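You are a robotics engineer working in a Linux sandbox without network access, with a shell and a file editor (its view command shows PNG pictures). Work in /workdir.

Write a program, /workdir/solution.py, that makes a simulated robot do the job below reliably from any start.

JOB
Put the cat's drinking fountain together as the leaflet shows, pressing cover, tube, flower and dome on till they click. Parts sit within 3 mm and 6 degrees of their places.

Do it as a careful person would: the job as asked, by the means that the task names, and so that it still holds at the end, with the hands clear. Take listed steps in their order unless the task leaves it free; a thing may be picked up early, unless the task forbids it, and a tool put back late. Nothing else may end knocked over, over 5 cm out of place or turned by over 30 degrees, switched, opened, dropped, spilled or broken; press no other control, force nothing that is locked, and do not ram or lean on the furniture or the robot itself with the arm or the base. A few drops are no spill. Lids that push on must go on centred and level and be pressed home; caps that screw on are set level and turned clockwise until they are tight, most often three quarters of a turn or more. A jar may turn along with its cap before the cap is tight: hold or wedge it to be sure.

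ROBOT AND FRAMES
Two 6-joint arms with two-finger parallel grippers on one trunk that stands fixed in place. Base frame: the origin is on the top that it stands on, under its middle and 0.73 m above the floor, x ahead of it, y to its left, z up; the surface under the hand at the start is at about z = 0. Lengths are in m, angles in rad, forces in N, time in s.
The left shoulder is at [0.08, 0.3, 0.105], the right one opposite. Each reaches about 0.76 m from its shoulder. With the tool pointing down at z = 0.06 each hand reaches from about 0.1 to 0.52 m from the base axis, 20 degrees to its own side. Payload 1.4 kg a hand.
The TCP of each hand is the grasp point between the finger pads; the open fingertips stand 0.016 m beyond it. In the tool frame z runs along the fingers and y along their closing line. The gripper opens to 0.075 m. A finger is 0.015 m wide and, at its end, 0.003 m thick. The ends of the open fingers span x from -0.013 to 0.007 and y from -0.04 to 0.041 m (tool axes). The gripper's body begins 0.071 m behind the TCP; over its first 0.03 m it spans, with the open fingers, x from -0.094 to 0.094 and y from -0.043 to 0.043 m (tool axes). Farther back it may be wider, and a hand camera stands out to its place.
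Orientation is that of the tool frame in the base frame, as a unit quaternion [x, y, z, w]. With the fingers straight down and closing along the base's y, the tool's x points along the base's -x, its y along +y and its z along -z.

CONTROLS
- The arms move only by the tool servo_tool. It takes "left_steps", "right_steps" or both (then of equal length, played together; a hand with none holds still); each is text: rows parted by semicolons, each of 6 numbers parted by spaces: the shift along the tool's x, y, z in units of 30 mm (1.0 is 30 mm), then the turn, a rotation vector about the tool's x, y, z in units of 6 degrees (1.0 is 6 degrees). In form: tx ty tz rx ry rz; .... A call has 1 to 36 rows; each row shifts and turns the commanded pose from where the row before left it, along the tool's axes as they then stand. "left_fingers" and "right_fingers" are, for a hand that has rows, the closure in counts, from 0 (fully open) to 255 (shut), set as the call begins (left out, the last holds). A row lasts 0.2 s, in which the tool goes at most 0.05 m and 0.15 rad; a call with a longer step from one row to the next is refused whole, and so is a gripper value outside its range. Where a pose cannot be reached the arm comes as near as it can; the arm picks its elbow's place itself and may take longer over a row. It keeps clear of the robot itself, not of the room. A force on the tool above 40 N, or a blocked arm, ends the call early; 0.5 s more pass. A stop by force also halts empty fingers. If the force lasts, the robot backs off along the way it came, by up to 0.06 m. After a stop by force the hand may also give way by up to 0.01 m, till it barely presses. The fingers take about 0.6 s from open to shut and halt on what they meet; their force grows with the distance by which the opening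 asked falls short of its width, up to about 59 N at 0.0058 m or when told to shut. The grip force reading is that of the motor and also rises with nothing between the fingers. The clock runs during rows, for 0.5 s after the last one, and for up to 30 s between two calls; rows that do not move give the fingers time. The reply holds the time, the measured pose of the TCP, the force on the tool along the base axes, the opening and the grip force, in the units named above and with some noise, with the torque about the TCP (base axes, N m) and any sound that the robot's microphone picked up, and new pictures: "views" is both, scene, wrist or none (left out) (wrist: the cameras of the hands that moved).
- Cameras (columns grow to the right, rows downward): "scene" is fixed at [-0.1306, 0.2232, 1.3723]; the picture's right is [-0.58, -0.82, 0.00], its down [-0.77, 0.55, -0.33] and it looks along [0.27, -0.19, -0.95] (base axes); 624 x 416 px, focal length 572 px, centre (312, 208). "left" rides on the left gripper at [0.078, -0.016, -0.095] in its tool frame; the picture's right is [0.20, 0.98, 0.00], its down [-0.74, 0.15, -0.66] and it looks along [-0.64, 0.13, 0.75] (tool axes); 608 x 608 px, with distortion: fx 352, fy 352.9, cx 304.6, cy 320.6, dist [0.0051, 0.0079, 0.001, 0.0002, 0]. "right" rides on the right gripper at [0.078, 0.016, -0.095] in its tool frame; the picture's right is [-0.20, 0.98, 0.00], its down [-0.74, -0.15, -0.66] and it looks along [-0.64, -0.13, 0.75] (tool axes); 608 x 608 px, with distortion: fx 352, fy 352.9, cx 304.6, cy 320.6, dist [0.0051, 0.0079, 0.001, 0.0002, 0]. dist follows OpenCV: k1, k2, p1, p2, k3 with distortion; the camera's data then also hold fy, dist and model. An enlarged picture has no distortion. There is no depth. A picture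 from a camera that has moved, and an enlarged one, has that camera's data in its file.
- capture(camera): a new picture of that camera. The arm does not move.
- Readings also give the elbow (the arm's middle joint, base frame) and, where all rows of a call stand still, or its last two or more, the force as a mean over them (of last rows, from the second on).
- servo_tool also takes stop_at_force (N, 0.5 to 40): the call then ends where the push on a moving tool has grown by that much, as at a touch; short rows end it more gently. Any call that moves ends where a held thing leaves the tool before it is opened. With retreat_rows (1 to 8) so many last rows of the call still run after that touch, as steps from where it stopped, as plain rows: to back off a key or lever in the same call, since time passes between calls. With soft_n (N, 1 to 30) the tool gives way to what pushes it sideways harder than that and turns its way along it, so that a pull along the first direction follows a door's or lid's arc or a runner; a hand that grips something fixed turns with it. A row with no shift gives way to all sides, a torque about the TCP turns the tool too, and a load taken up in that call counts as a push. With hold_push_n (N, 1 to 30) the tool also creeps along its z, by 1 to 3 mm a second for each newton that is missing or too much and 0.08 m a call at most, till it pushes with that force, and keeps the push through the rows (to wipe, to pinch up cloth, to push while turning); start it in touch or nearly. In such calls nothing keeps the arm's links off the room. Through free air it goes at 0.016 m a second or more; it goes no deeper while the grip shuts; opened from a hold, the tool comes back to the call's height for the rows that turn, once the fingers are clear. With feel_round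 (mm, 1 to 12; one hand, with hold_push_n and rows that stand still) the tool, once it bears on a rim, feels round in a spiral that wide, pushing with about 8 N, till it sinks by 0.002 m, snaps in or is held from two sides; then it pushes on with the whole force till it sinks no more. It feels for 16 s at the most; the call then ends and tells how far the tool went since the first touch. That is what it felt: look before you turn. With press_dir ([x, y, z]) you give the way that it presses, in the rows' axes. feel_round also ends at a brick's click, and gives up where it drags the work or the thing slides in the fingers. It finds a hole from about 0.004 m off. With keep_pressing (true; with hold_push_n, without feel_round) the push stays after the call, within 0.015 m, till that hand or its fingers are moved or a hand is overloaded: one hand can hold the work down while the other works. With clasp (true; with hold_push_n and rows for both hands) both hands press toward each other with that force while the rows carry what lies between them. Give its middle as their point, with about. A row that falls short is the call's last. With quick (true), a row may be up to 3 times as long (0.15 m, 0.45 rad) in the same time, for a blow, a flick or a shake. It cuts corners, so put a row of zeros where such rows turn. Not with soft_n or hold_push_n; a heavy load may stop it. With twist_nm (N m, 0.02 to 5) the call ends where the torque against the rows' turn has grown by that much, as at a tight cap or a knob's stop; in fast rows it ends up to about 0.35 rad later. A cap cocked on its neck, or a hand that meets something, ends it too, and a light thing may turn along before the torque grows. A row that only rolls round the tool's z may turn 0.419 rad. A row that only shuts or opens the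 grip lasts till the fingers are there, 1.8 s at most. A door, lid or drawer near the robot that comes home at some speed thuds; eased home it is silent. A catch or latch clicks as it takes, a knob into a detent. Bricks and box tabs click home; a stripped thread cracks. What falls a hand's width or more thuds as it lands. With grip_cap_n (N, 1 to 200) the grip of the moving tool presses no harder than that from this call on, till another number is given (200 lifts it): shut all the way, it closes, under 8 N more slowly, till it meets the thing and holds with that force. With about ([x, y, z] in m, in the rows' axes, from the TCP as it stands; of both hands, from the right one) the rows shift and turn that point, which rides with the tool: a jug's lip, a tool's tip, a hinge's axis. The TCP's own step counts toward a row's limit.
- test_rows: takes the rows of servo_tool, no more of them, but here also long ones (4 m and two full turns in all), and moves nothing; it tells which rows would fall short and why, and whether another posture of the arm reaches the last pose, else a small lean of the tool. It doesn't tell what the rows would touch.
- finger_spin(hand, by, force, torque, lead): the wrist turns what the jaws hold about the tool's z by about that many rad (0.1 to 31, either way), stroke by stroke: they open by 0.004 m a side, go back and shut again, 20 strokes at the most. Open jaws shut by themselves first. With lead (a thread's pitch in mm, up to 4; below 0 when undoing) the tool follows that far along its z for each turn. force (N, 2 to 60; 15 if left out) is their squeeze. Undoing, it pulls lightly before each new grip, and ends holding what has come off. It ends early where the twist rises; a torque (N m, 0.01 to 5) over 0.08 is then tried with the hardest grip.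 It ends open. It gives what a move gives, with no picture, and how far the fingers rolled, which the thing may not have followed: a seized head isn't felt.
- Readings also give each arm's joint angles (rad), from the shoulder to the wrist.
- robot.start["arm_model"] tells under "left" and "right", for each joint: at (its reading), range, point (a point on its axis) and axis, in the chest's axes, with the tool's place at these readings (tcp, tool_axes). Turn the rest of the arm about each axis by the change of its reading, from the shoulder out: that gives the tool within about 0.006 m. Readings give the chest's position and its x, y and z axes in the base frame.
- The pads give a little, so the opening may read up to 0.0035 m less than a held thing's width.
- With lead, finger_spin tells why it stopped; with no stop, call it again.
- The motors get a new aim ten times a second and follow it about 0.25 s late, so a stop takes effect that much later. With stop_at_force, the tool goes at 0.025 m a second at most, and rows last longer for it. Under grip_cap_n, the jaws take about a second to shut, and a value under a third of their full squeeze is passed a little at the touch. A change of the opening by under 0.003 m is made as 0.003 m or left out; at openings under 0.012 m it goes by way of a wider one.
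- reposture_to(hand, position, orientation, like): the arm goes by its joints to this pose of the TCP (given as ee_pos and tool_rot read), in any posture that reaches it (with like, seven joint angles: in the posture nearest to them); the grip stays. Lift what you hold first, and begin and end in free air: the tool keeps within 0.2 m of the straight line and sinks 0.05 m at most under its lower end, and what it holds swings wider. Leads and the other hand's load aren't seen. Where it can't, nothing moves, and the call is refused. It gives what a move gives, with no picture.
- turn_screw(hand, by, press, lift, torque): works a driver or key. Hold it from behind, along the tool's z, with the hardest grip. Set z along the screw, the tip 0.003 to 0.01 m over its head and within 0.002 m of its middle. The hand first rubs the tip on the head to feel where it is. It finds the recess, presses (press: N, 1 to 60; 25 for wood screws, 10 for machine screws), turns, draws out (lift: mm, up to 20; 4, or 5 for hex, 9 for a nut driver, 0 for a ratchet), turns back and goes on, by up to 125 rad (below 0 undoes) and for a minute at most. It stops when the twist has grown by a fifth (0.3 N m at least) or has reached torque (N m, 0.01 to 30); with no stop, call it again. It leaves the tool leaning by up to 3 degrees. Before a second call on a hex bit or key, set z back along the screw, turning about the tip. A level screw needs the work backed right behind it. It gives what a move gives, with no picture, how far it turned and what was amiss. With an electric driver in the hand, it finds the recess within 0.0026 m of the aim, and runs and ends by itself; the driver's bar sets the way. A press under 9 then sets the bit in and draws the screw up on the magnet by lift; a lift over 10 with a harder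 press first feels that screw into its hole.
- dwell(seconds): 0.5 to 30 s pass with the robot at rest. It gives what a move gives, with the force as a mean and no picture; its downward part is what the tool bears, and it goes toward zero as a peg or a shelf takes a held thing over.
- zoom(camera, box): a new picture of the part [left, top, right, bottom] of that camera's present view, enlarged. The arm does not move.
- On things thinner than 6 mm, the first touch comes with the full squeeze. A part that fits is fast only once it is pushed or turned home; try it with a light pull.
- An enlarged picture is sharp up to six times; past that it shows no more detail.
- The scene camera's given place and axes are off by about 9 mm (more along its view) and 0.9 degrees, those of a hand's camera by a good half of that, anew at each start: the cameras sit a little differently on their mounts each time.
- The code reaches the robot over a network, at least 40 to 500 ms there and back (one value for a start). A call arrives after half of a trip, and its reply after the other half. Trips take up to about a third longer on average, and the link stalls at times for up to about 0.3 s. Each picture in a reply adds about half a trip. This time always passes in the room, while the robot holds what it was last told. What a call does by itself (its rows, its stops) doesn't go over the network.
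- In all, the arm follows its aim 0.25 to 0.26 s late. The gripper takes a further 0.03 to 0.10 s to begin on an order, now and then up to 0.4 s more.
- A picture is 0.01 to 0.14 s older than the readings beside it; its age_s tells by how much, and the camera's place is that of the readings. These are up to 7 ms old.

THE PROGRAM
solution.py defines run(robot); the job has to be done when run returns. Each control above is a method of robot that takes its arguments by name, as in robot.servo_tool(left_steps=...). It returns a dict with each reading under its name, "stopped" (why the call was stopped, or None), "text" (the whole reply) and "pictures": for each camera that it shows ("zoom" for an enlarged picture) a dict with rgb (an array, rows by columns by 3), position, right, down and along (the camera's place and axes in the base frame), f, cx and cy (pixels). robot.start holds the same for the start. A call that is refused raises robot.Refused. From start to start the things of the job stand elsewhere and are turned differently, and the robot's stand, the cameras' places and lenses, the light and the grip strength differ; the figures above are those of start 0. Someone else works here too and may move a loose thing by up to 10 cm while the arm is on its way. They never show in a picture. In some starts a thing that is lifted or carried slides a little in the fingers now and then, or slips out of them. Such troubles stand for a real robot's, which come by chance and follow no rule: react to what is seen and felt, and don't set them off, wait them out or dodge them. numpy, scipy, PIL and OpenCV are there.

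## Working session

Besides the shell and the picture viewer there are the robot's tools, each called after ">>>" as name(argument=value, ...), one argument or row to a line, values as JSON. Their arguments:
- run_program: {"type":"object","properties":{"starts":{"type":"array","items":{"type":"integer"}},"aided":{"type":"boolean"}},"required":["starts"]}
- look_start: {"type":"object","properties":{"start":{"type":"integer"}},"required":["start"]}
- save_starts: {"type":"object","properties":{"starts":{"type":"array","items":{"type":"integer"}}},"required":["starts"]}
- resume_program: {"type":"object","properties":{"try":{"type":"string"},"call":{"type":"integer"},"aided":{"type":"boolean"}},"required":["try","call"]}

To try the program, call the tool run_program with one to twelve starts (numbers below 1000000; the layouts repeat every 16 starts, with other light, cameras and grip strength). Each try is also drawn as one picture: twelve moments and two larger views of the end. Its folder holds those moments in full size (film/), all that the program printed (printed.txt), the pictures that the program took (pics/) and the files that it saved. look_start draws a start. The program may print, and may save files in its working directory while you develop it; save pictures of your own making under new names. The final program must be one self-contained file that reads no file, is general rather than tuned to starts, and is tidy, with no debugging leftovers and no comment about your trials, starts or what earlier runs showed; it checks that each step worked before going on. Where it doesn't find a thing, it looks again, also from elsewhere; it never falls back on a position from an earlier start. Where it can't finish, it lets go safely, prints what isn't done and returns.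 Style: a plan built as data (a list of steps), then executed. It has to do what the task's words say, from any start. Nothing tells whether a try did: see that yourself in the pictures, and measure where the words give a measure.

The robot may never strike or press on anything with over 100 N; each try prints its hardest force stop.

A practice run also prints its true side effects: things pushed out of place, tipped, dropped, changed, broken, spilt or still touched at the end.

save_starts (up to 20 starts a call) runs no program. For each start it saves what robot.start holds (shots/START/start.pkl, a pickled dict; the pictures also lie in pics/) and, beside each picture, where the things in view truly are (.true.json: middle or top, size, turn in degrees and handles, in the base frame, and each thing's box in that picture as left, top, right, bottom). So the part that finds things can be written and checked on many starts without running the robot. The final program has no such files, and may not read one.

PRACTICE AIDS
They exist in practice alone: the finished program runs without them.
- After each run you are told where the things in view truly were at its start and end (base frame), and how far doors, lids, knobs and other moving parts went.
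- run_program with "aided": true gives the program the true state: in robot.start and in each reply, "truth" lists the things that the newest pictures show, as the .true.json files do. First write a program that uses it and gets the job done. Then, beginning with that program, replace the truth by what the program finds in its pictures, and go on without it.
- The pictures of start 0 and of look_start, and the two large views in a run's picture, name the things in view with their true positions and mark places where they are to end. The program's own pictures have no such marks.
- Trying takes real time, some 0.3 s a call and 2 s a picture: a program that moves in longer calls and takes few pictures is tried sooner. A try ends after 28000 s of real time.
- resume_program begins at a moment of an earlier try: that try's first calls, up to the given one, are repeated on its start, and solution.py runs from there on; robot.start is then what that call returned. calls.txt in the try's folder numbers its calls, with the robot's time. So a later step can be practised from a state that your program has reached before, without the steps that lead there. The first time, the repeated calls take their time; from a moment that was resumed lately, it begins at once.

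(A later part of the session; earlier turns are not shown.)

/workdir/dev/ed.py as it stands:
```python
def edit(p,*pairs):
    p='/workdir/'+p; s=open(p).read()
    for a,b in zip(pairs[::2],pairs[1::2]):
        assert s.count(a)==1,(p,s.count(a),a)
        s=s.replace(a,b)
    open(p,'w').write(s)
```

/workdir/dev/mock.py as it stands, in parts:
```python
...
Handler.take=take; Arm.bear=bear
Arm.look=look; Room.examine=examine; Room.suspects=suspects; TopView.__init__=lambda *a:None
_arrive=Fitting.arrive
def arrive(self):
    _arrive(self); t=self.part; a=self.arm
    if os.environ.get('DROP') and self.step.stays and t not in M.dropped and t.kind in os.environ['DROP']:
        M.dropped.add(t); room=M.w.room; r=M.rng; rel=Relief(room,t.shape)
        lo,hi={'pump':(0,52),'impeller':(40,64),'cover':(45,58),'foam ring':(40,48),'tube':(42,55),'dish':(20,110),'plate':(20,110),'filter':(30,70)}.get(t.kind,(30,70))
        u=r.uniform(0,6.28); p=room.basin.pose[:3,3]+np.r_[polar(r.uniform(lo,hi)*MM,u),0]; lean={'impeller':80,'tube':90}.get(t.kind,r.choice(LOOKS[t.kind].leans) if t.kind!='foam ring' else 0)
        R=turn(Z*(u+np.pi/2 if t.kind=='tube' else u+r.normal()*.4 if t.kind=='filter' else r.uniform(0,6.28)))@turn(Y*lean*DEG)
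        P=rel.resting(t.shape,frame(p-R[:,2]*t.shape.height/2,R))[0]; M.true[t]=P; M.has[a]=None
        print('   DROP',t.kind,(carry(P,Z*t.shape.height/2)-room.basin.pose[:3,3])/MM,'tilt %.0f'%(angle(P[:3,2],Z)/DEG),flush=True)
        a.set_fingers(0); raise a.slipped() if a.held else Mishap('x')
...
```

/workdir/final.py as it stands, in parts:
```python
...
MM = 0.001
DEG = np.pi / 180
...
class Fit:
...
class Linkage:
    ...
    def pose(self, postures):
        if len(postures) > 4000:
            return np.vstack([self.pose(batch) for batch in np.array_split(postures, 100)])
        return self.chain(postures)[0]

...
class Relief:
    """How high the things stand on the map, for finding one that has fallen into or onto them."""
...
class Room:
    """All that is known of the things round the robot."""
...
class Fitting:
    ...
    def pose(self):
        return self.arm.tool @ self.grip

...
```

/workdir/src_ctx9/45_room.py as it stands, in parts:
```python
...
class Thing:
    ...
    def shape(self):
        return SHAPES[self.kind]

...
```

```bash
cd /workdir; cat src/45_room.py
```

```text
# ---------------------------------------------------------------- what stands where

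@dataclass(eq=False)
class Thing:
    kind: str
    pose: np.ndarray = None         # None while it is not known, or the thing is in a hand
    fitted: bool = False            # whether it has been built into the fountain
    last_seen: np.ndarray = None    # where to start looking for it once it is lost
    top_known: bool = False         # for a thing whose ends look alike

    def __post_init__(self):
        self.shape = SHAPES[self.kind]

    @property
    def middle(self):
        return carry(self.pose, Z * self.shape.height / 2)

    def right_way_up(self, grip):
        """The same grip; if either end may be the thing's top, it is the one nearer the hand."""
        flips = self.shape.flips[:1 if self.top_known else 2]
        return min((grip @ flip for flip in flips), key=lambda option: option[2, 2])

    def lose(self):
        self.last_seen, self.pose = self.middle, None
        self.fitted = self.top_known = False


BOARD_STUDS = {"holder": (-108 * MM, 60 * MM, BOARD_TOP), "peg": (-108 * MM, -60 * MM, BOARD_TOP)}
TRUNK = [post(47, (0, 0, 0), (0, 0, 46)), box((-39, 39), (-39, 39), (0, 96)),
         post(20, (0, 0, 90), (-140, 0, 400))]
ARM_FOOT = box((20, 104), (190, 395), (0, 12))
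ARM_COLUMN = box((15, 100), (260, 340), (0, 120))       # generous, as the shoulder turns within it


@lru_cache(None)
def robot_clouds():
    column, foot = ARM_COLUMN.skin(5 * MM), ARM_FOOT.skin(5 * MM)
    return [np.vstack([column, column * [1, -1, 1]]), foot, foot * [1, -1, 1],
            np.vstack([block.skin(5 * MM) for block in TRUNK])]


class Relief:
    """How high the things stand on the map, for finding one that has fallen into or onto them."""
    PLAY = 6 * MM       # how far off its guesses may be
    TIPS = np.mgrid[-42:43:7, -42:43:7, 0:1].reshape(3, -1).T * DEG
    SHIFTS = np.mgrid[-8:9:4, -8:9:4, 0:1].reshape(3, -1).T * MM

    def __init__(self, room, thing):
        self.heights = room.floor(np.c_[TopView.PLACES, TopView.PLACES[:, 0] * 0]).reshape(TopView.SIZE)
        apart = np.linalg.norm(TopView.PLACES - thing.last_seen[:2], axis=1).reshape(TopView.SIZE)
        narrow = np.zeros(TopView.SIZE, bool)
        for other, pose in room.solids():
            points, layer = carry(pose, other.skin), np.zeros(TopView.SIZE)
            np.maximum.at(layer, TopView.cells(points), points[:, 2])
            layer = cv2.morphologyEx(layer, cv2.MORPH_CLOSE, np.ones((3, 3)))
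            on_top = layer > self.heights
            narrow[on_top], self.heights[on_top] = other.radius < 0.05 or other is thing.shape, layer[on_top]
        self.taken = cv2.dilate(np.float32(narrow | (apart > 0.11 + thing.shape.radius)), np.ones((3, 3)))
        disc = cv2.getStructuringElement(cv2.MORPH_ELLIPSE, [int(thing.shape.radius / TopView.CELL) | 1] * 2)
        self.level = cv2.morphologyEx(self.heights, cv2.MORPH_CLOSE, disc) + 10 * MM

    def resting(self, shape, pose):
        """The poses in which a thing may rest about there: tipped so that it can sink no lower."""
        skin = carry(pose, shape.skin[::7])
        middle, poses = skin.mean(0) * [1, 1, 0], []
        for tip in self.TIPS:
            points = (skin - skin.mean(0)) @ turn(tip).T + middle
            heights = np.max(self.heights[TopView.cells(points + self.SHIFTS[:, None])] - points[:, 2], 1)
            k = np.argmin(heights + 0.6 * np.linalg.norm(self.SHIFTS, axis=1))
            poses.append(frame(middle + self.SHIFTS[k] + heights[k] * Z, turn(tip)))
        heights = np.array(poses)[:, 2, 3] + 2 * MM * np.linalg.norm(self.TIPS, axis=1)
        lows = heights <= minimum_filter(heights.reshape(13, 13), 3).ravel()
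        lows &= np.abs(self.TIPS).max(1) < 40 * DEG
        chosen = sorted(np.flatnonzero(lows), key=heights.__getitem__)[:4] or [np.argmin(heights)]
        return [poses[k] @ shifted(pose, -skin.mean(0)) for k in chosen]


class Room:
    """All that is known of the things round the robot."""
    PLAY = 1.5 * MM     # how far off the guesses may be of how a thing rests on the table

    def __init__(self):
        self.things = {}
        for kind in *LOOKS, *BOARD_STUDS:
            for name in ("first filter", "second filter") if kind == "filter" else (kind,):
                self.things[name] = Thing(kind)
        self.board, self.basin = self.things.pop("board"), self.things["basin"]

    def __getitem__(self, name):
        return self.things[name]

    def standing(self, *without):
        return [thing for thing in self.things.values()
                if thing.pose is not None and thing not in without]

    def solids(self, *without):
        return [(thing.shape, thing.pose) for thing in self.standing(*without)]

    def clouds(self, *without):
        """Points all over each body that stands in the room."""
        return robot_clouds() + [carry(pose, shape.skin) for shape, pose in self.solids(*without)]

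    def fence(self):
        """Points along the board's edge, and others that keep the hands from the furniture past
        its ends and its far side."""
        if self.board.pose is None:
            return np.zeros((0, 3))
        left = np.mgrid[0:0.25:0.01, 0.43:1, 0:0.16:0.01].reshape(3, -1).T
        right = np.mgrid[-0.23:0.25:0.01, -0.409:-0.51:-0.015, 0.083:0.14:0.01].reshape(3, -1).T
        right[:, 1] += 0.38 * np.minimum(right[:, 0] - 0.07, 0)
        back = np.mgrid[0.24:1, -0.43:0.43:0.01, 0:0.3:0.01].reshape(3, -1).T
        edge = along(self.board.shape.lines[1], 2)[:, :3] * MM
        return carry(self.board.pose, np.vstack([left, right, back, edge]))

    def floor(self, points):
        """The height of the table or the board under each point."""
        if self.board.pose is None:
            return np.full(len(points), BOARD_TOP)
        local = np.abs(carry(inverse(self.board.pose), points)[:, :2])
        return BOARD_TOP * np.all(local < self.board.shape.corners.max(0)[:2], 1)

    def in_basin(self, thing):
        """Whether a thing lies down in the basin."""
        x, y, z = carry(inverse(self.basin.pose), thing.middle)
        return np.hypot(x, y) < self.basin.shape.radius and z < self.basin.shape.height

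    def inside_others(self, thing, pose):
        """Whether much of a loose thing at that pose would be where other things are."""
        points = carry(pose, thing.shape.skin[::5]) + 4 * MM * Z
        inside = [shape.holds(carry(inverse(other), points)) for shape, other in self.solids(thing)]
        return not thing.fitted and np.mean(np.any(inside, 0)) > 0.25

    def resting(self, shape, pose):
        """The poses in which a thing may rest there: level, or tipped over the board's edge."""
        skin = carry(pose, shape.skin[::7])
        high = self.floor(skin) > 0
        steps = [np.zeros(3)]
        if 0.1 < high.mean() < 0.97:
            axis = unit(np.cross(Z, skin[~high].mean(0) - skin[high].mean(0)))
            steps += [axis * share * min(30 * DEG, BOARD_TOP / shape.radius) for share in (0.5, 0.9)]
        poses, middle = [], frame(skin.mean(0))
        for step in steps:
            tipped = nudged(middle, np.r_[0, 0, 0, step]) @ inverse(middle) @ pose
            points = carry(tipped, shape.skin[::7])
            poses.append(shifted(tipped, Z * np.max(self.floor(points) - points[:, 2])))
        return poses

    def examine(self, thing, guess, views, shift=6 * MM, tilt=4 * DEG, most=3):
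        """Fits a thing near a guessed pose in up to three views; None if none shows the place."""
        shape, others = thing.shape, self.solids(thing)
        chosen = best_views(views, shape, guess, most, others)
        if not chosen:
            return None
        pivot = Z * shape.height * (0.8 if guess[2, 2] > 0.5 else 0.5)
        doubt = doubt_of([shift, shift, 3 * MM], tilt, spin_doubt(shape), guess[:3, :3], pivot)
        spins = np.arange(0, 60, 15) if shape.fold == 6 and most > 1 else [0]
        fits = [max((locate(chosen[:1], shape, guess @ frame(rotation=turn(spin * DEG * Z)), doubt, others)
                     for spin in spins), key=lambda fit: fit.support)]
        if thing.kind == "dish":
            guess = fix_spin(chosen[0], shape, fits[0].pose, others)
            fits = [refine(chosen[:1], shape, guess, guess, doubt, others)]
        for view in chosen[1:]:
            last = fits[-1]
            slack = doubt_of(2.2 * MM, 0.5 * DEG, spin_doubt(shape) / 16, last.pose[:3, :3])
            fits.append(locate([view], shape, last.pose, last.doubt + slack, others, keep=2))
        weights, supports = [3, 2, 1][:len(fits)], [fit.support for fit in fits]
        support = min(np.average(supports, weights=weights), 0.2 + min(supports[:2]))
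        return Fit(fits[-1].pose, support, np.average([fit.count for fit in fits], weights=weights),
                   fits[-1].doubt)

    def best_way(self, thing, guesses, views, relief=None):
        """Of the guessed ways for a thing to lie at one place, the one that explains most edges."""
        if thing is self.board:
            return self.examine(thing, guesses[0], views, tilt=0.3 * DEG)
        shape, usual, ground = thing.shape, LOOKS[thing.kind].leans[0] * DEG, relief or self
        tilt = min(5 * DEG, ground.PLAY / shape.radius)

        def merit(pose, fit):
            if fit is None or abs((fit.pose - pose)[2] @ [0, 0, shape.height / 2, 1]) > 5.5 * MM + ground.PLAY:
                return -np.inf
            odds = 1 if abs(angle(fit.pose[:3, 2], Z) - usual) < 40 * DEG else 0.7
            return (fit.support - 0.25) * fit.count * odds

        poses = [pose for guess in guesses for pose in ground.resting(shape, guess)]
        if len(poses) > 9:
            poses.sort(key=lambda pose: -merit(pose, self.examine(thing, pose, views, tilt=tilt, most=1)))
            del poses[4:]
        tried = [(pose, self.examine(thing, pose, views, tilt=tilt)) for pose in poses]
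        best = max(tried, key=lambda pair: merit(*pair))
        return best[1] if merit(*best) > -np.inf else None

    def fits_at(self, thing, places, views, relief=None):
        """Fits of a thing at scored places of the map, the likeliest first."""
        found = []
        for score, guesses in places:
            fit = (self.best_way(thing, guesses, views, relief)
                   or Fit(self.resting(thing.shape, guesses[0])[0], 0.2, 0, None))
            fit.support *= min(1, 0.4 + 4 * fit.count / len(thing.shape.fixed_edges))
            near = (thing.last_seen is not None
                    and np.linalg.norm((fit.pose[:3, 3] - thing.last_seen)[:2]) < 0.125)
            found.append((fit.support + 0.06 * min(score, 3) + 0.12 * near, fit))
            if fit.support > 0.64:
                break
        return [fit for _, fit in sorted(found, key=lambda pair: -pair[0])]

    def suspects(self, thing, top, views):
        """Fits at the free places of the table where a thing may be."""
        thing.pose = None
        taken = top.covered(self.clouds(), thing.shape.radius > 0.05)
        return self.fits_at(thing, top.candidates(thing.kind, taken, 7), views)

    def fallen(self, thing, views):
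        """Fits at the places where a thing may have fallen, also into or onto others."""
        thing.pose = None
        relief = Relief(self, thing)
        top = TopView(views, relief.level, self.solids())
        places = zip(*(top.candidates(thing.kind, relief.taken, 2, tint) for tint in (NOT_GREEN, None)))
        places = [(score, all_ways(thing, guesses[0])) for score, guesses in chain(*places)]
        fits = self.fits_at(thing, places, views, relief)
        NOTE("each", "fallen", thing, fits[:3], views[-1:])
        return [fit for fit in fits if fit.support > 0.4]

    def find(self, thing, top, views):
        """Looks for a thing on the map; tells whether it was found."""
        for fit in self.suspects(thing, top, views)[:1]:
            thing.pose = fit.pose if fit.support > 0.38 else None
        return thing.pose is not None

    def find_studs(self, views):
        """Finds what is fixed to the board, and by that where the board lies along its length."""
        def places(kind, shift):
            self[kind].pose = self.board.pose @ frame(BOARD_STUDS[kind] + shift * MM * Y)
            pairs = self.sightings(self[kind], views, doubt_of([3 * MM, 4 * MM, 0.3 * MM], 0.3 * DEG))[2]
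            return [self[kind].pose[:3, 3], *(fit.pose[:3, 3] for _, fit in pairs)]

        best = []
        for shift in 0, 12, -12, 24, -24:
            pair = [places(kind, shift) for kind in BOARD_STUDS]
            best = max(best, pair, key=lambda option: sum(map(len, option)))
            if sum(map(len, best)) > 11:
                break
        for kind, found in zip(BOARD_STUDS, best):
            self[kind].pose = frame(np.median(found, 0))
        aside = carry(inverse(self.board.pose), self["peg"].pose[:3, 3]) - BOARD_STUDS["peg"]
        self.board.pose = self.board.pose @ frame(aside * Y)

    def sightings(self, thing, views, doubt):
        """A level thing's shape, its height, and its fit in each view that shows enough of it."""
        shape, others, pairs = thing.shape, self.solids(thing), []
        points = carry(thing.pose, shape.fixed_edges[::8, :3] * MM)
        for view in views:
            if np.mean(~view.hidden(points, others)) > (0.12 if thing is self.board else 0.6):
                fit = locate([view], shape, thing.pose, doubt, others, keep=2)
                pairs += [(view, fit)] * (fit.support > 0.5)
        return shape, 0 if thing is self.board else self.floor(thing.pose[None, :3, 3])[0], pairs
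```

```bash
cd /workdir; diff -r src_ctx13 src | head -n 300; wc -l src/*.py final_A.py
```

```text
diff -r src_ctx13/00_head.py src/00_head.py
11c11
< from itertools import cycle, islice
---
> from itertools import chain, cycle, islice
diff -r src_ctx13/15_parts.py src/15_parts.py
35,36c35,36
<     "cover": Shape([(0, 0), (16.5, 0), (16.5, 13), (15.5, 14), (5, 14), (5, 22.5), (4, 24),
<                     (2.9, 24), (0, 24)], faint=(5,)),
---
>     "cover": Shape([(0, 0), (13.2, 0), (16.5, 0), (16.5, 13), (15.5, 14), (5, 14), (5, 22.5), (4, 24),
>                     (2.9, 24), (0, 24)], faint=(6,)),
diff -r src_ctx13/40_find.py src/40_find.py
49c49
<     def candidates(self, kind, taken, count):
---
>     def candidates(self, kind, taken, count, tint=None):
55,56c55
<         seen = self.seen * (1 - cv2.dilate(taken, np.ones((7, 7))))
<         tint = LOOKS[kind].tint
---
>         seen, tint = self.seen * (1 - taken), tint or LOOKS[kind].tint
83c82
<         return cv2.morphologyEx(cells, cv2.MORPH_CLOSE, np.ones((5, 5)))
---
>         return cv2.dilate(cv2.morphologyEx(cells, cv2.MORPH_CLOSE, np.ones((5, 5))), np.ones((7, 7)))
93c92
< BRIGHT, DARK = (0, 0, 1), (0, -1, 0)
---
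> BRIGHT, DARK, GREEN, NOT_GREEN = (0, 0, 1), (0, -1, 0), (-2.5, 5, -2.5), (2.5, -5, 2.5)
96c95
<     "basin": Looks((-2.5, 5, -2.5)),
---
>     "basin": Looks(GREEN),
105c104
<     "cover": Looks((), (0, 90, 180), 0.6),
---
>     "cover": Looks((), (0, 90, 139), 0.6),
133a133,138
> 
> 
> def all_ways(thing, pose):
>     """All the ways in which a thing can lie at the place of that pose."""
>     place = carry(pose, Z * thing.shape.height / 2) * [1, 1, 0]
>     return [shifted(way, place) for way in footprints(thing.kind)[1]]
diff -r src_ctx13/45_room.py src/45_room.py
45c45
<     """How high the things stand on the map, for finding a shape that has fallen into or onto them."""
---
>     """How high the things stand on the map, for finding one that has fallen into or onto them."""
48c48
<     SHIFTS = np.mgrid[-4:5:4, -4:5:4, 0:1].reshape(3, -1, 1).transpose(1, 2, 0) * MM
---
>     SHIFTS = np.mgrid[-8:9:4, -8:9:4, 0:1].reshape(3, -1).T * MM
50c50
<     def __init__(self, room, shape):
---
>     def __init__(self, room, thing):
52c52,53
<         wide, narrow = np.zeros((2, *TopView.SIZE), np.float32)
---
>         apart = np.linalg.norm(TopView.PLACES - thing.last_seen[:2], axis=1).reshape(TopView.SIZE)
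>         narrow = np.zeros(TopView.SIZE, bool)
58,62c59,61
<             wide[on_top] = other.radius > 0.05 and other is not shape
<             narrow[on_top], self.heights[on_top] = 1 - wide[on_top], layer[on_top]
<         apart = cv2.distanceTransform(np.uint8(wide == 0), cv2.DIST_L2, 3) * TopView.CELL
<         self.taken = np.maximum(narrow, apart > 2 * shape.radius + 0.02)
<         disc = cv2.getStructuringElement(cv2.MORPH_ELLIPSE, [int(shape.radius / TopView.CELL) | 1] * 2)
---
>             narrow[on_top], self.heights[on_top] = other.radius < 0.05 or other is thing.shape, layer[on_top]
>         self.taken = cv2.dilate(np.float32(narrow | (apart > 0.11 + thing.shape.radius)), np.ones((3, 3)))
>         disc = cv2.getStructuringElement(cv2.MORPH_ELLIPSE, [int(thing.shape.radius / TopView.CELL) | 1] * 2)
68c67
<         middle, poses = skin.mean(0), []
---
>         middle, poses = skin.mean(0) * [1, 1, 0], []
70,72c69,72
<             points = (skin - middle) @ turn(tip).T + middle * [1, 1, 0]
<             height = np.max(self.heights[TopView.cells(points + self.SHIFTS)] - points[:, 2], 1).min()
<             poses.append(frame([*middle[:2], height], turn(tip)))
---
>             points = (skin - skin.mean(0)) @ turn(tip).T + middle
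>             heights = np.max(self.heights[TopView.cells(points + self.SHIFTS[:, None])] - points[:, 2], 1)
>             k = np.argmin(heights + 0.6 * np.linalg.norm(self.SHIFTS, axis=1))
>             poses.append(frame(middle + self.SHIFTS[k] + heights[k] * Z, turn(tip)))
77c77
<         return [poses[k] @ shifted(pose, -middle) for k in chosen]
---
>         return [poses[k] @ shifted(pose, -skin.mean(0)) for k in chosen]
123a124,134
>     def in_basin(self, thing):
>         """Whether a thing lies down in the basin."""
>         x, y, z = carry(inverse(self.basin.pose), thing.middle)
>         return np.hypot(x, y) < self.basin.shape.radius and z < self.basin.shape.height
> 
>     def inside_others(self, thing, pose):
>         """Whether much of a loose thing at that pose would be where other things are."""
>         points = carry(pose, thing.shape.skin[::5]) + 4 * MM * Z
>         inside = [shape.holds(carry(inverse(other), points)) for shape, other in self.solids(thing)]
>         return not thing.fitted and np.mean(np.any(inside, 0)) > 0.25
> 
183,187c194,197
<     def suspects(self, thing, top, views, relief=None):
<         """Fits at the places of the map where a thing may be, the likeliest first."""
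<         thing.pose, found = None, []
<         taken = relief.taken if relief else top.covered(self.clouds(), thing.shape.radius > 0.05)
<         for score, guesses in top.candidates(thing.kind, taken, 7):
---
>     def fits_at(self, thing, places, views, relief=None):
>         """Fits of a thing at scored places of the map, the likeliest first."""
>         found = []
>         for score, guesses in places:
197a208,213
>     def suspects(self, thing, top, views):
>         """Fits at the free places of the table where a thing may be."""
>         thing.pose = None
>         taken = top.covered(self.clouds(), thing.shape.radius > 0.05)
>         return self.fits_at(thing, top.candidates(thing.kind, taken, 7), views)
> 
199c215
<         """Fits at the places in or on other things where a thing may lie, the likeliest first."""
---
>         """Fits at the places where a thing may have fallen, also into or onto others."""
201,202c217,221
<         relief = Relief(self, thing.shape)
<         fits = self.suspects(thing, TopView(views, relief.level, self.solids()), views, relief)
---
>         relief = Relief(self, thing)
>         top = TopView(views, relief.level, self.solids())
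>         places = zip(*(top.candidates(thing.kind, relief.taken, 2, tint) for tint in (NOT_GREEN, None)))
>         places = [(score, all_ways(thing, guesses[0])) for score, guesses in chain(*places)]
>         fits = self.fits_at(thing, places, views, relief)
diff -r src_ctx13/55_scout.py src/55_scout.py
155,156c155
<             guesses = [shifted(pose, thing.middle * [1, 1, 0]) for pose in footprints(thing.kind)[1]]
<             other = room.best_way(thing, guesses, views)
---
>             other = room.best_way(thing, all_ways(thing, thing.pose), views)
160c159
<         if fit is None or fit.support < 0.42 or fit.count < 35:
---
>         if fit is None or fit.support < 0.42 or fit.count < 35 or room.inside_others(thing, fit.pose):
164c163,164
<         return fit.support
---
>         shaded = thing is not room.basin and room.in_basin(thing)       # so fewer of its edges show
>         return fit.support + 0.12 * shaded
209,210c209,210
<             yield from (fit.pose for fit in fits if fit.support > 0.42)
<             if apart < 0.17:
---
>             yield from (fit.pose for fit in fits if fit.support > 0.6)
>             if place is not None and (former is None or apart < 0.12):
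212c212
<             yield from (fit.pose for fit in fits if 0.42 >= fit.support > 0.3 * (place is not None))
---
>             yield from (fit.pose for fit in fits if 0.6 >= fit.support > 0.3 * (place is not None))
diff -r src_ctx13/70_build.py src/70_build.py
80c80
<         if step.spares and not options:
---
>         if part.shape.radius < 0.025 and not options:
    89 src/00_head.py
   183 src/10_shape.py
    50 src/15_parts.py
   142 src/20_view.py
   115 src/25_fit.py
   494 src/30_arm.py
   195 src/40_find.py
   257 src/45_room.py
   157 src/50_space.py
   233 src/55_scout.py
   242 src/60_handle.py
   483 src/70_build.py
  2524 final_A.py
  5164 total
```

```bash
cd /workdir; cat dev/final.py | head -n 60; python - <<'E'
import sys; sys.path.insert(0,'dev')
from ed import edit
edit('src/45_room.py','''            if fit is None or abs((fit.pose - pose)[2] @ [0, 0, shape.height / 2, 1]) > 5.5 * MM + ground.PLAY:
                return -np.inf
''','''            if fit is None or abs((fit.pose - pose)[2] @ middle) > 5.5 * MM + ground.PLAY:
                return -np.inf
''','''        tilt = min(5 * DEG, ground.PLAY / shape.radius)
''','''        tilt, middle = min(5 * DEG, ground.PLAY / shape.radius), [0, 0, shape.height / 2, 1]
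''')
edit('dev/mock.py','Relief(room,t.shape)','(setattr(t,"last_seen",room.basin.pose[:3,3]),Relief(room,t))[1]','Room.suspects=suspects;','Room.suspects=suspects; Room.fallen=lambda s,t,v:[Fit(M.true[t],.7,100,None)];')
E
cat src/*.py > dev/lib.py; cd dev; (H1=1 DROP="pump cover foam impeller" LAST=5 timeout 500 python mock.py 3 > /tmp/a.txt 2>&1 &) ; H1=1 timeout 500 python mock.py 5 > /tmp/b.txt 2>&1; sleep 20; cat /tmp/a.txt /tmp/b.txt
```

```text
"""src/*.py without the development hooks -> the file given (default final.py)."""
import glob, re, sys, ast
text = "".join(open(f).read() for f in sorted(glob.glob("/workdir/src/*.py")))
text = re.sub(r"\n\ndef (NOTE|SHOT)\(\*a\):\n    pass\n", "", text)
text = "".join(l for l in text.splitlines(True) if not re.match(r"\s*(NOTE|SHOT)\(", l))
text = re.sub(r"\n{4,}", "\n\n\n", text)
assert "NOTE" not in text and "SHOT" not in text
tree = ast.parse(text)
out = sys.argv[1] if len(sys.argv) > 1 else "/workdir/final.py"
open(out, "w").write(text)
for n, l in enumerate(text.splitlines(), 1):
    if len(l) > 110: print("long", n, len(l), l.strip()[:60])
# unused top-level names, methods and imports
names = [n.id for n in ast.walk(tree) if isinstance(n, ast.Name) and isinstance(n.ctx, ast.Load)]
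attrs = [n.attr for n in ast.walk(tree) if isinstance(n, ast.Attribute) and isinstance(n.ctx, ast.Load)]
for node in ast.walk(tree):
    if isinstance(node, (ast.FunctionDef, ast.ClassDef)) and node.name not in names + attrs and not node.name.startswith("__"):
        print("unused def", node.name)
    if isinstance(node, (ast.Import, ast.ImportFrom)):
        for a in node.names:
            if (a.asname or a.name) not in names: print("unused import", a.name)
    if isinstance(node, ast.Attribute) and isinstance(node.ctx, ast.Store) and node.attr not in attrs:
        print("unused attr", node.attr, node.lineno)
for node in tree.body:
    if isinstance(node, ast.Assign):
        for t in ast.walk(node.targets[0]):
            if isinstance(t, ast.Name) and t.id not in names: print("unused const", t.id)
for node in ast.walk(tree):
    if isinstance(node, ast.FunctionDef):
        st = {n.id for n in ast.walk(node) if isinstance(n, ast.Name) and isinstance(n.ctx, ast.Store)} | {a.arg for a in node.args.args}
        ld = {n.id for n in ast.walk(node) if isinstance(n, ast.Name) and isinstance(n.ctx, ast.Load)}
        for s in st - ld - {"_", "self"}: print("unused local", node.name, s)
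print(len(text.splitlines()), "lines")
missing flower
   DROP pump [-0.7  1.6 26.3] tilt 14
pump: the pump has slipped out of the fingers
   DROP impeller [-13.7  46.2  16.7] tilt 73
impeller: the impeller has slipped out of the fingers
   DROP cover [ 1.8 48.4 20.4] tilt 139
cover: the cover has slipped out of the fingers
3 pump 141 impe 208 cove 186 foam 59 tube 304 | t906 n547 pics151 cpu58 (np.float64(-0.0024), 'tube', 514) 
5 pump 59 impe 53 cove 67 foam 210 tube 317 dish 63 firs 60 seco 70 plat 69 flow 76 dome 75 | t1128 n703 pics204 cpu57 (np.float64(-0.0024), 'tube', 423) [('d', -92, 24, 334), ('d', -155, 21, 297), ('p', 78, 31, 315), ('p', 152, 26, 305)]
```

```bash
cd /workdir; cat src/55_scout.py
```

```text
# ---------------------------------------------------------------- looking round

# Tool poses as (heading toward the other arm, radius, height, outward pitch, roll).
LOOKOUTS = [(-4, .36, .135, 4, 0), (40, .42, .18, 20, 0), (48, .31, .165, 6, 0), (60, .27, .16, 0, 80),
            (-10, .31, .18, 10, 110), (-20, .19, .16, 0, -45), (10, .23, .16, 0, -80),
            (40, .19, .16, 0, -80), (90, .23, .18, 10, -80), (60, .27, .18, 10, -80),
            (20, .42, .18, 20, -110)]
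PARKED = (-5, .26, .16, 0, 0)


class Scout:
    """Moves the two arms through free air and looks at things."""

    def __init__(self, robot):
        self.room = Room()
        self.arms = left, right = Arm(robot, "left", self.room), Arm(robot, "right", self.room)
        left.other, right.other = right, left
        self.detours = cycle([(0, 0, 0, 0, 0), (10, -.02, .01, 4, 12), (-8, .02, .01, 4, -12)])

    def travel(self, arm, goal, onward=(), make_way=True):
        """Takes the arm to a posture, round whatever is in the way, provided that it could go on
        from there to the onward tool poses. The other arm may make way."""
        space, route = Space(self.room, arm), None
        postures = [arm.true.solve(tool, goal)[0][0] for tool in onward]
        if make_way and not arm.other.held and not self.parked(arm.other):
            if min(map(space.from_other_arm, [arm.true.pose(goal), *onward])) > 0.04:
                with suppress(NoWay):
                    route = space.route(goal, postures, 1)
            if route is None:
                with suppress(NoWay):
                    self.park(arm.other)
                space = Space(self.room, arm)
        if route is None:
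            route = space.route(goal, postures, 6)
        legs = [(*sweep(start, end, 0.028), end, end) for start, end in zip(route, route[1:])]
        arm.follow(np.vstack(legs)[:-1])

    def parked(self, arm):
        return np.abs(arm.posture - arm.posture_at(*PARKED)).max() < 0.1

    def park(self, arm):
        if not self.parked(arm):
            self.travel(arm, arm.posture_at(*PARKED), make_way=False)

    def tour(self):
        """Pictures of the whole table from the hands that are free, from other places each time."""
        views, lookouts = [], np.add(LOOKOUTS, next(self.detours))
        for arm in self.arms:
            for lookout in (*lookouts, PARKED) * (not arm.held):
                with suppress(NoWay):
                    self.travel(arm, arm.posture_at(*lookout))
                    views.append(arm.look())
        return views

    def recalibrate(self, views, sightings):
        calibrate(self.arms, [sighting for sighting in sightings if len(sighting[2]) > 1])
        for view in views:
            view.arm.place_view(view)

    def survey(self):
        """Finds all things, and from their pictures the errors of the arms."""
        for arm in self.arms:
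            arm.measure_mount()
        views = []
        for _ in range(3):
            views += self.tour()
            if self.understand(views):
                return
        raise Mishap("the basin or the board is nowhere to be seen")

    def understand(self, views):
        """Makes out the things in the pictures; tells whether basin and board are among them."""
        room, basin, best = self.room, self.room.basin, (None, 0, [])
        basin.pose = None
        top = TopView(views, BOARD_TOP + basin.shape.height)
        for _, (guess,) in top.candidates("basin", top.covered(room.clouds(), True), 3):
            basin.pose = shifted(guess, Z * BOARD_TOP)
            sighting = room.sightings(basin, views, doubt_of([14 * MM, 14 * MM, 8 * MM], 2.5 * DEG))
            best = max(best, sighting, key=lambda option: len(option[2]))
            if len(best[2]) > 5:
                break
        self.recalibrate(views, [best])
        if not (room.find(basin, TopView(views, BOARD_TOP + basin.shape.height), views)
                and room.find(room.board, TopView(views, BOARD_TOP), views)):
            return False
        top = TopView(views, 0.025)
        for thing in room.things.values():
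            if thing.shape.radius > 0.05 and thing is not basin:
                room.find(thing, top, views)
        level = [thing for thing in (room.board, *room.standing()) if angle(thing.pose[:3, 2], Z) < 2 * DEG]
        doubts = [doubt_of(4 * MM, 0.8 * DEG, spin_doubt(thing.shape) / 8) for thing in level]
        self.recalibrate(views, [room.sightings(thing, views, doubt) for thing, doubt in zip(level, doubts)])
        for thing in room.board, *room.standing():
            thing.pose = room.examine(thing, thing.pose, views, 3 * MM, 0.5 * DEG).pose
        for thing, height in (room.board, 0), (basin, BOARD_TOP):
            thing.pose = levelled(thing.pose, height)
        room.find_studs(views)
        top = TopView(views, 0.025)
        for thing in room.things.values():
            if thing.pose is None:
                room.find(thing, top, views)
        return True

    def vantage(self, arm, targets, elevation=55, apart=(), distance=0.19):
        """Takes the arm's camera where it has a good view of the targets (shape, pose): from
        about that elevation, and across the lines of sight from the eyes in apart."""
        middle = np.mean([carry(pose, Z * shape.height / 2) for shape, pose in targets], 0)
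        cameras = arm.true.pose(arm.lookouts) @ arm.mount
        outward = cameras[:, :3, 3] - middle
        lines = unit(outward)
        merits = -(((np.linalg.norm(outward, axis=1) - distance) / 0.08) ** 2
                   + (np.arccos(-np.sum(lines * cameras[:, :3, 2], 1)) / (24 * DEG)) ** 4
                   + ((np.arcsin(lines[:, 2]) / DEG - elevation) / 16) ** 2
                   + sum(4 * (lines @ unit(eye - middle)) ** 2 for eye in apart)
                   + 1.5 * span(arm.posture, arm.lookouts))
        merits -= 4 * arm.bad_luck(arm.lookouts)
        space, options = Space(self.room, arm), []
        solids = [(shape, pose) for shape, pose in (*self.room.solids(), *targets)
                  if np.linalg.norm(pose[:3, 3] - middle) < 0.15]
        for k in np.argsort(-merits)[:500]:
            if space.for_posture(arm.lookouts[k]).min() > 0.02:
                tool = arm.true.pose(arm.lookouts[k])
                seen = min(arm.camera(tool).share_seen(*target, solids) for target in targets)
                options.append((merits[k] + 6 * seen + 4 * min(space.from_other_arm(tool) / 0.06, 1), k))
            if len(options) == 40:
                break
        for _, k in sorted(options, reverse=True)[:4]:
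            try:
                return self.travel(arm, arm.lookouts[k])
            except NoWay:
                continue
        raise NoWay(f"the {arm.name} camera finds no place to look from")

    def nearest_arm(self, place):
        free = [arm for arm in self.arms if not arm.held]
        return min(free, key=lambda arm: np.linalg.norm(arm.told.points[0] - place))

    def inspect(self, thing):
        """Measures a thing from close by, from two sides; tells how well the pictures bear it out."""
        room, shape, arm, views = self.room, thing.shape, self.nearest_arm(thing.middle), []
        if not arm.other.held and np.linalg.norm(arm.other.tool[:3, 3] - thing.middle) < 0.13:
            with suppress(NoWay):
                self.park(arm.other)
        for _ in range(2):
            self.vantage(arm, [(shape, thing.pose)], 50, [view.eye for view in views], 0.17 + shape.radius)
            views.append(arm.look(surround(shape, thing.pose, 12 * MM)))
        guesses = [thing.pose, levelled(thing.pose)][:1 + (4 * DEG < angle(thing.pose[:3, 2], Z) < 40 * DEG)]
        fits = [room.examine(thing, guess, views, 3 * MM, min(6 * DEG, 2 * MM / shape.radius))
                for guess in guesses]
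        fit = max(filter(None, fits), key=lambda fit: fit.support, default=None)
        if fit is None or fit.support < 0.5:
            NOTE("doubtful", thing, fit, [])
            other = room.best_way(thing, all_ways(thing, thing.pose), views)
            if other and (fit is None or other.support > fit.support + 0.04):
                fit = other
        NOTE("inspect", thing, fit, views[-1:])
        if fit is None or fit.support < 0.42 or fit.count < 35 or room.inside_others(thing, fit.pose):
            thing.pose = None
            return 0
        thing.pose = fit.pose
        shaded = thing is not room.basin and room.in_basin(thing)       # so fewer of its edges show
        return fit.support + 0.12 * shaded

    def follow_fountain(self, guide):
        """Measures anew where the fountain stands: by the guide or, if that is not about where
        it was, by the largest part in sight."""
        room, shift = self.room, np.zeros(3)
        built = {thing: thing.pose for thing in room.standing() if thing.fitted or thing is room.basin}
        try:
            if not self.inspect(guide):
                guide.pose, guide = built[guide], room["plate"] if room["plate"] in built else room.basin
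                self.seek(guide)
            found = (guide.pose - built[guide])[:3, 3] * [1, 1, 0]
            NOTE("fountain", found)
            shift = found * (np.linalg.norm(found) > 2 * MM + 0.06 * guide.shape.radius)
        finally:
            for thing, pose in built.items():
                thing.pose = shifted(pose, shift)

    def look_about(self, place):
        """Pictures of the surroundings of a place, from three sides."""
        arm, patch, views = self.nearest_arm(place), (SHAPES["plate"], frame(place)), []
        for _ in range(3):
            with suppress(NoWay):
                self.vantage(arm, [patch], 70, [view.eye for view in views], 0.3)
                views += [arm.look(), arm.look(surround(*patch, 0.035))]
        return views

    def leads(self, thing):
        """Poses at which a thing may be: where it was, near there, in the fountain, and anywhere
        on the table."""
        room, former, places, apart = self.room, thing.pose, [], np.inf
        if former is not None:
            thing.last_seen = thing.middle
            yield former
        if thing.last_seen is not None:
            mouth = carry(room.basin.pose, Z * room.basin.shape.height)
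            apart = float(np.linalg.norm((thing.last_seen - mouth)[:2]))
            places = [thing.last_seen * [1, 1, 0]] * (apart > 0.07) + [mouth] * (apart < 0.17)
        for place in *places, None:
            views = self.tour() if place is None else self.look_about(place)
            fits = room.suspects(thing, TopView(views, 0.02), views)[:3]
            again = former is not None and room.examine(thing, former, views)
            if again and again.support > 0.5:
                fits.insert(0, again)
            NOTE("each", "suspect", thing, fits, [])
            yield from (fit.pose for fit in fits if fit.support > 0.6)
            if place is not None and (former is None or apart < 0.12):
                yield from (fit.pose for fit in room.fallen(thing, views)[:2])
            yield from (fit.pose for fit in fits if 0.6 >= fit.support > 0.3 * (place is not None))

    def seek(self, thing):
        """Makes sure of where a loose thing is, looking farther and farther afield if need be."""
        former, known, best = thing.pose, thing.top_known, (0, None)
        thing.top_known = False
        for lead in self.leads(thing):
            thing.pose = lead
            with suppress(NoWay):
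                best = max(best, (self.inspect(thing), thing.pose), key=lambda option: option[0])
            if best[0] > LOOKS[thing.kind].support:
                break
        thing.pose = best[1]
        if thing.pose is None:
            raise Mishap(f"the {thing.kind} is nowhere to be seen")
        for flip in thing.shape.flips * known:
            if np.linalg.norm((thing.pose @ flip - former)[:3, 3]) < 6 * MM:
                thing.pose, thing.top_known = thing.pose @ flip, True


def NOTE(*a):
    pass
```

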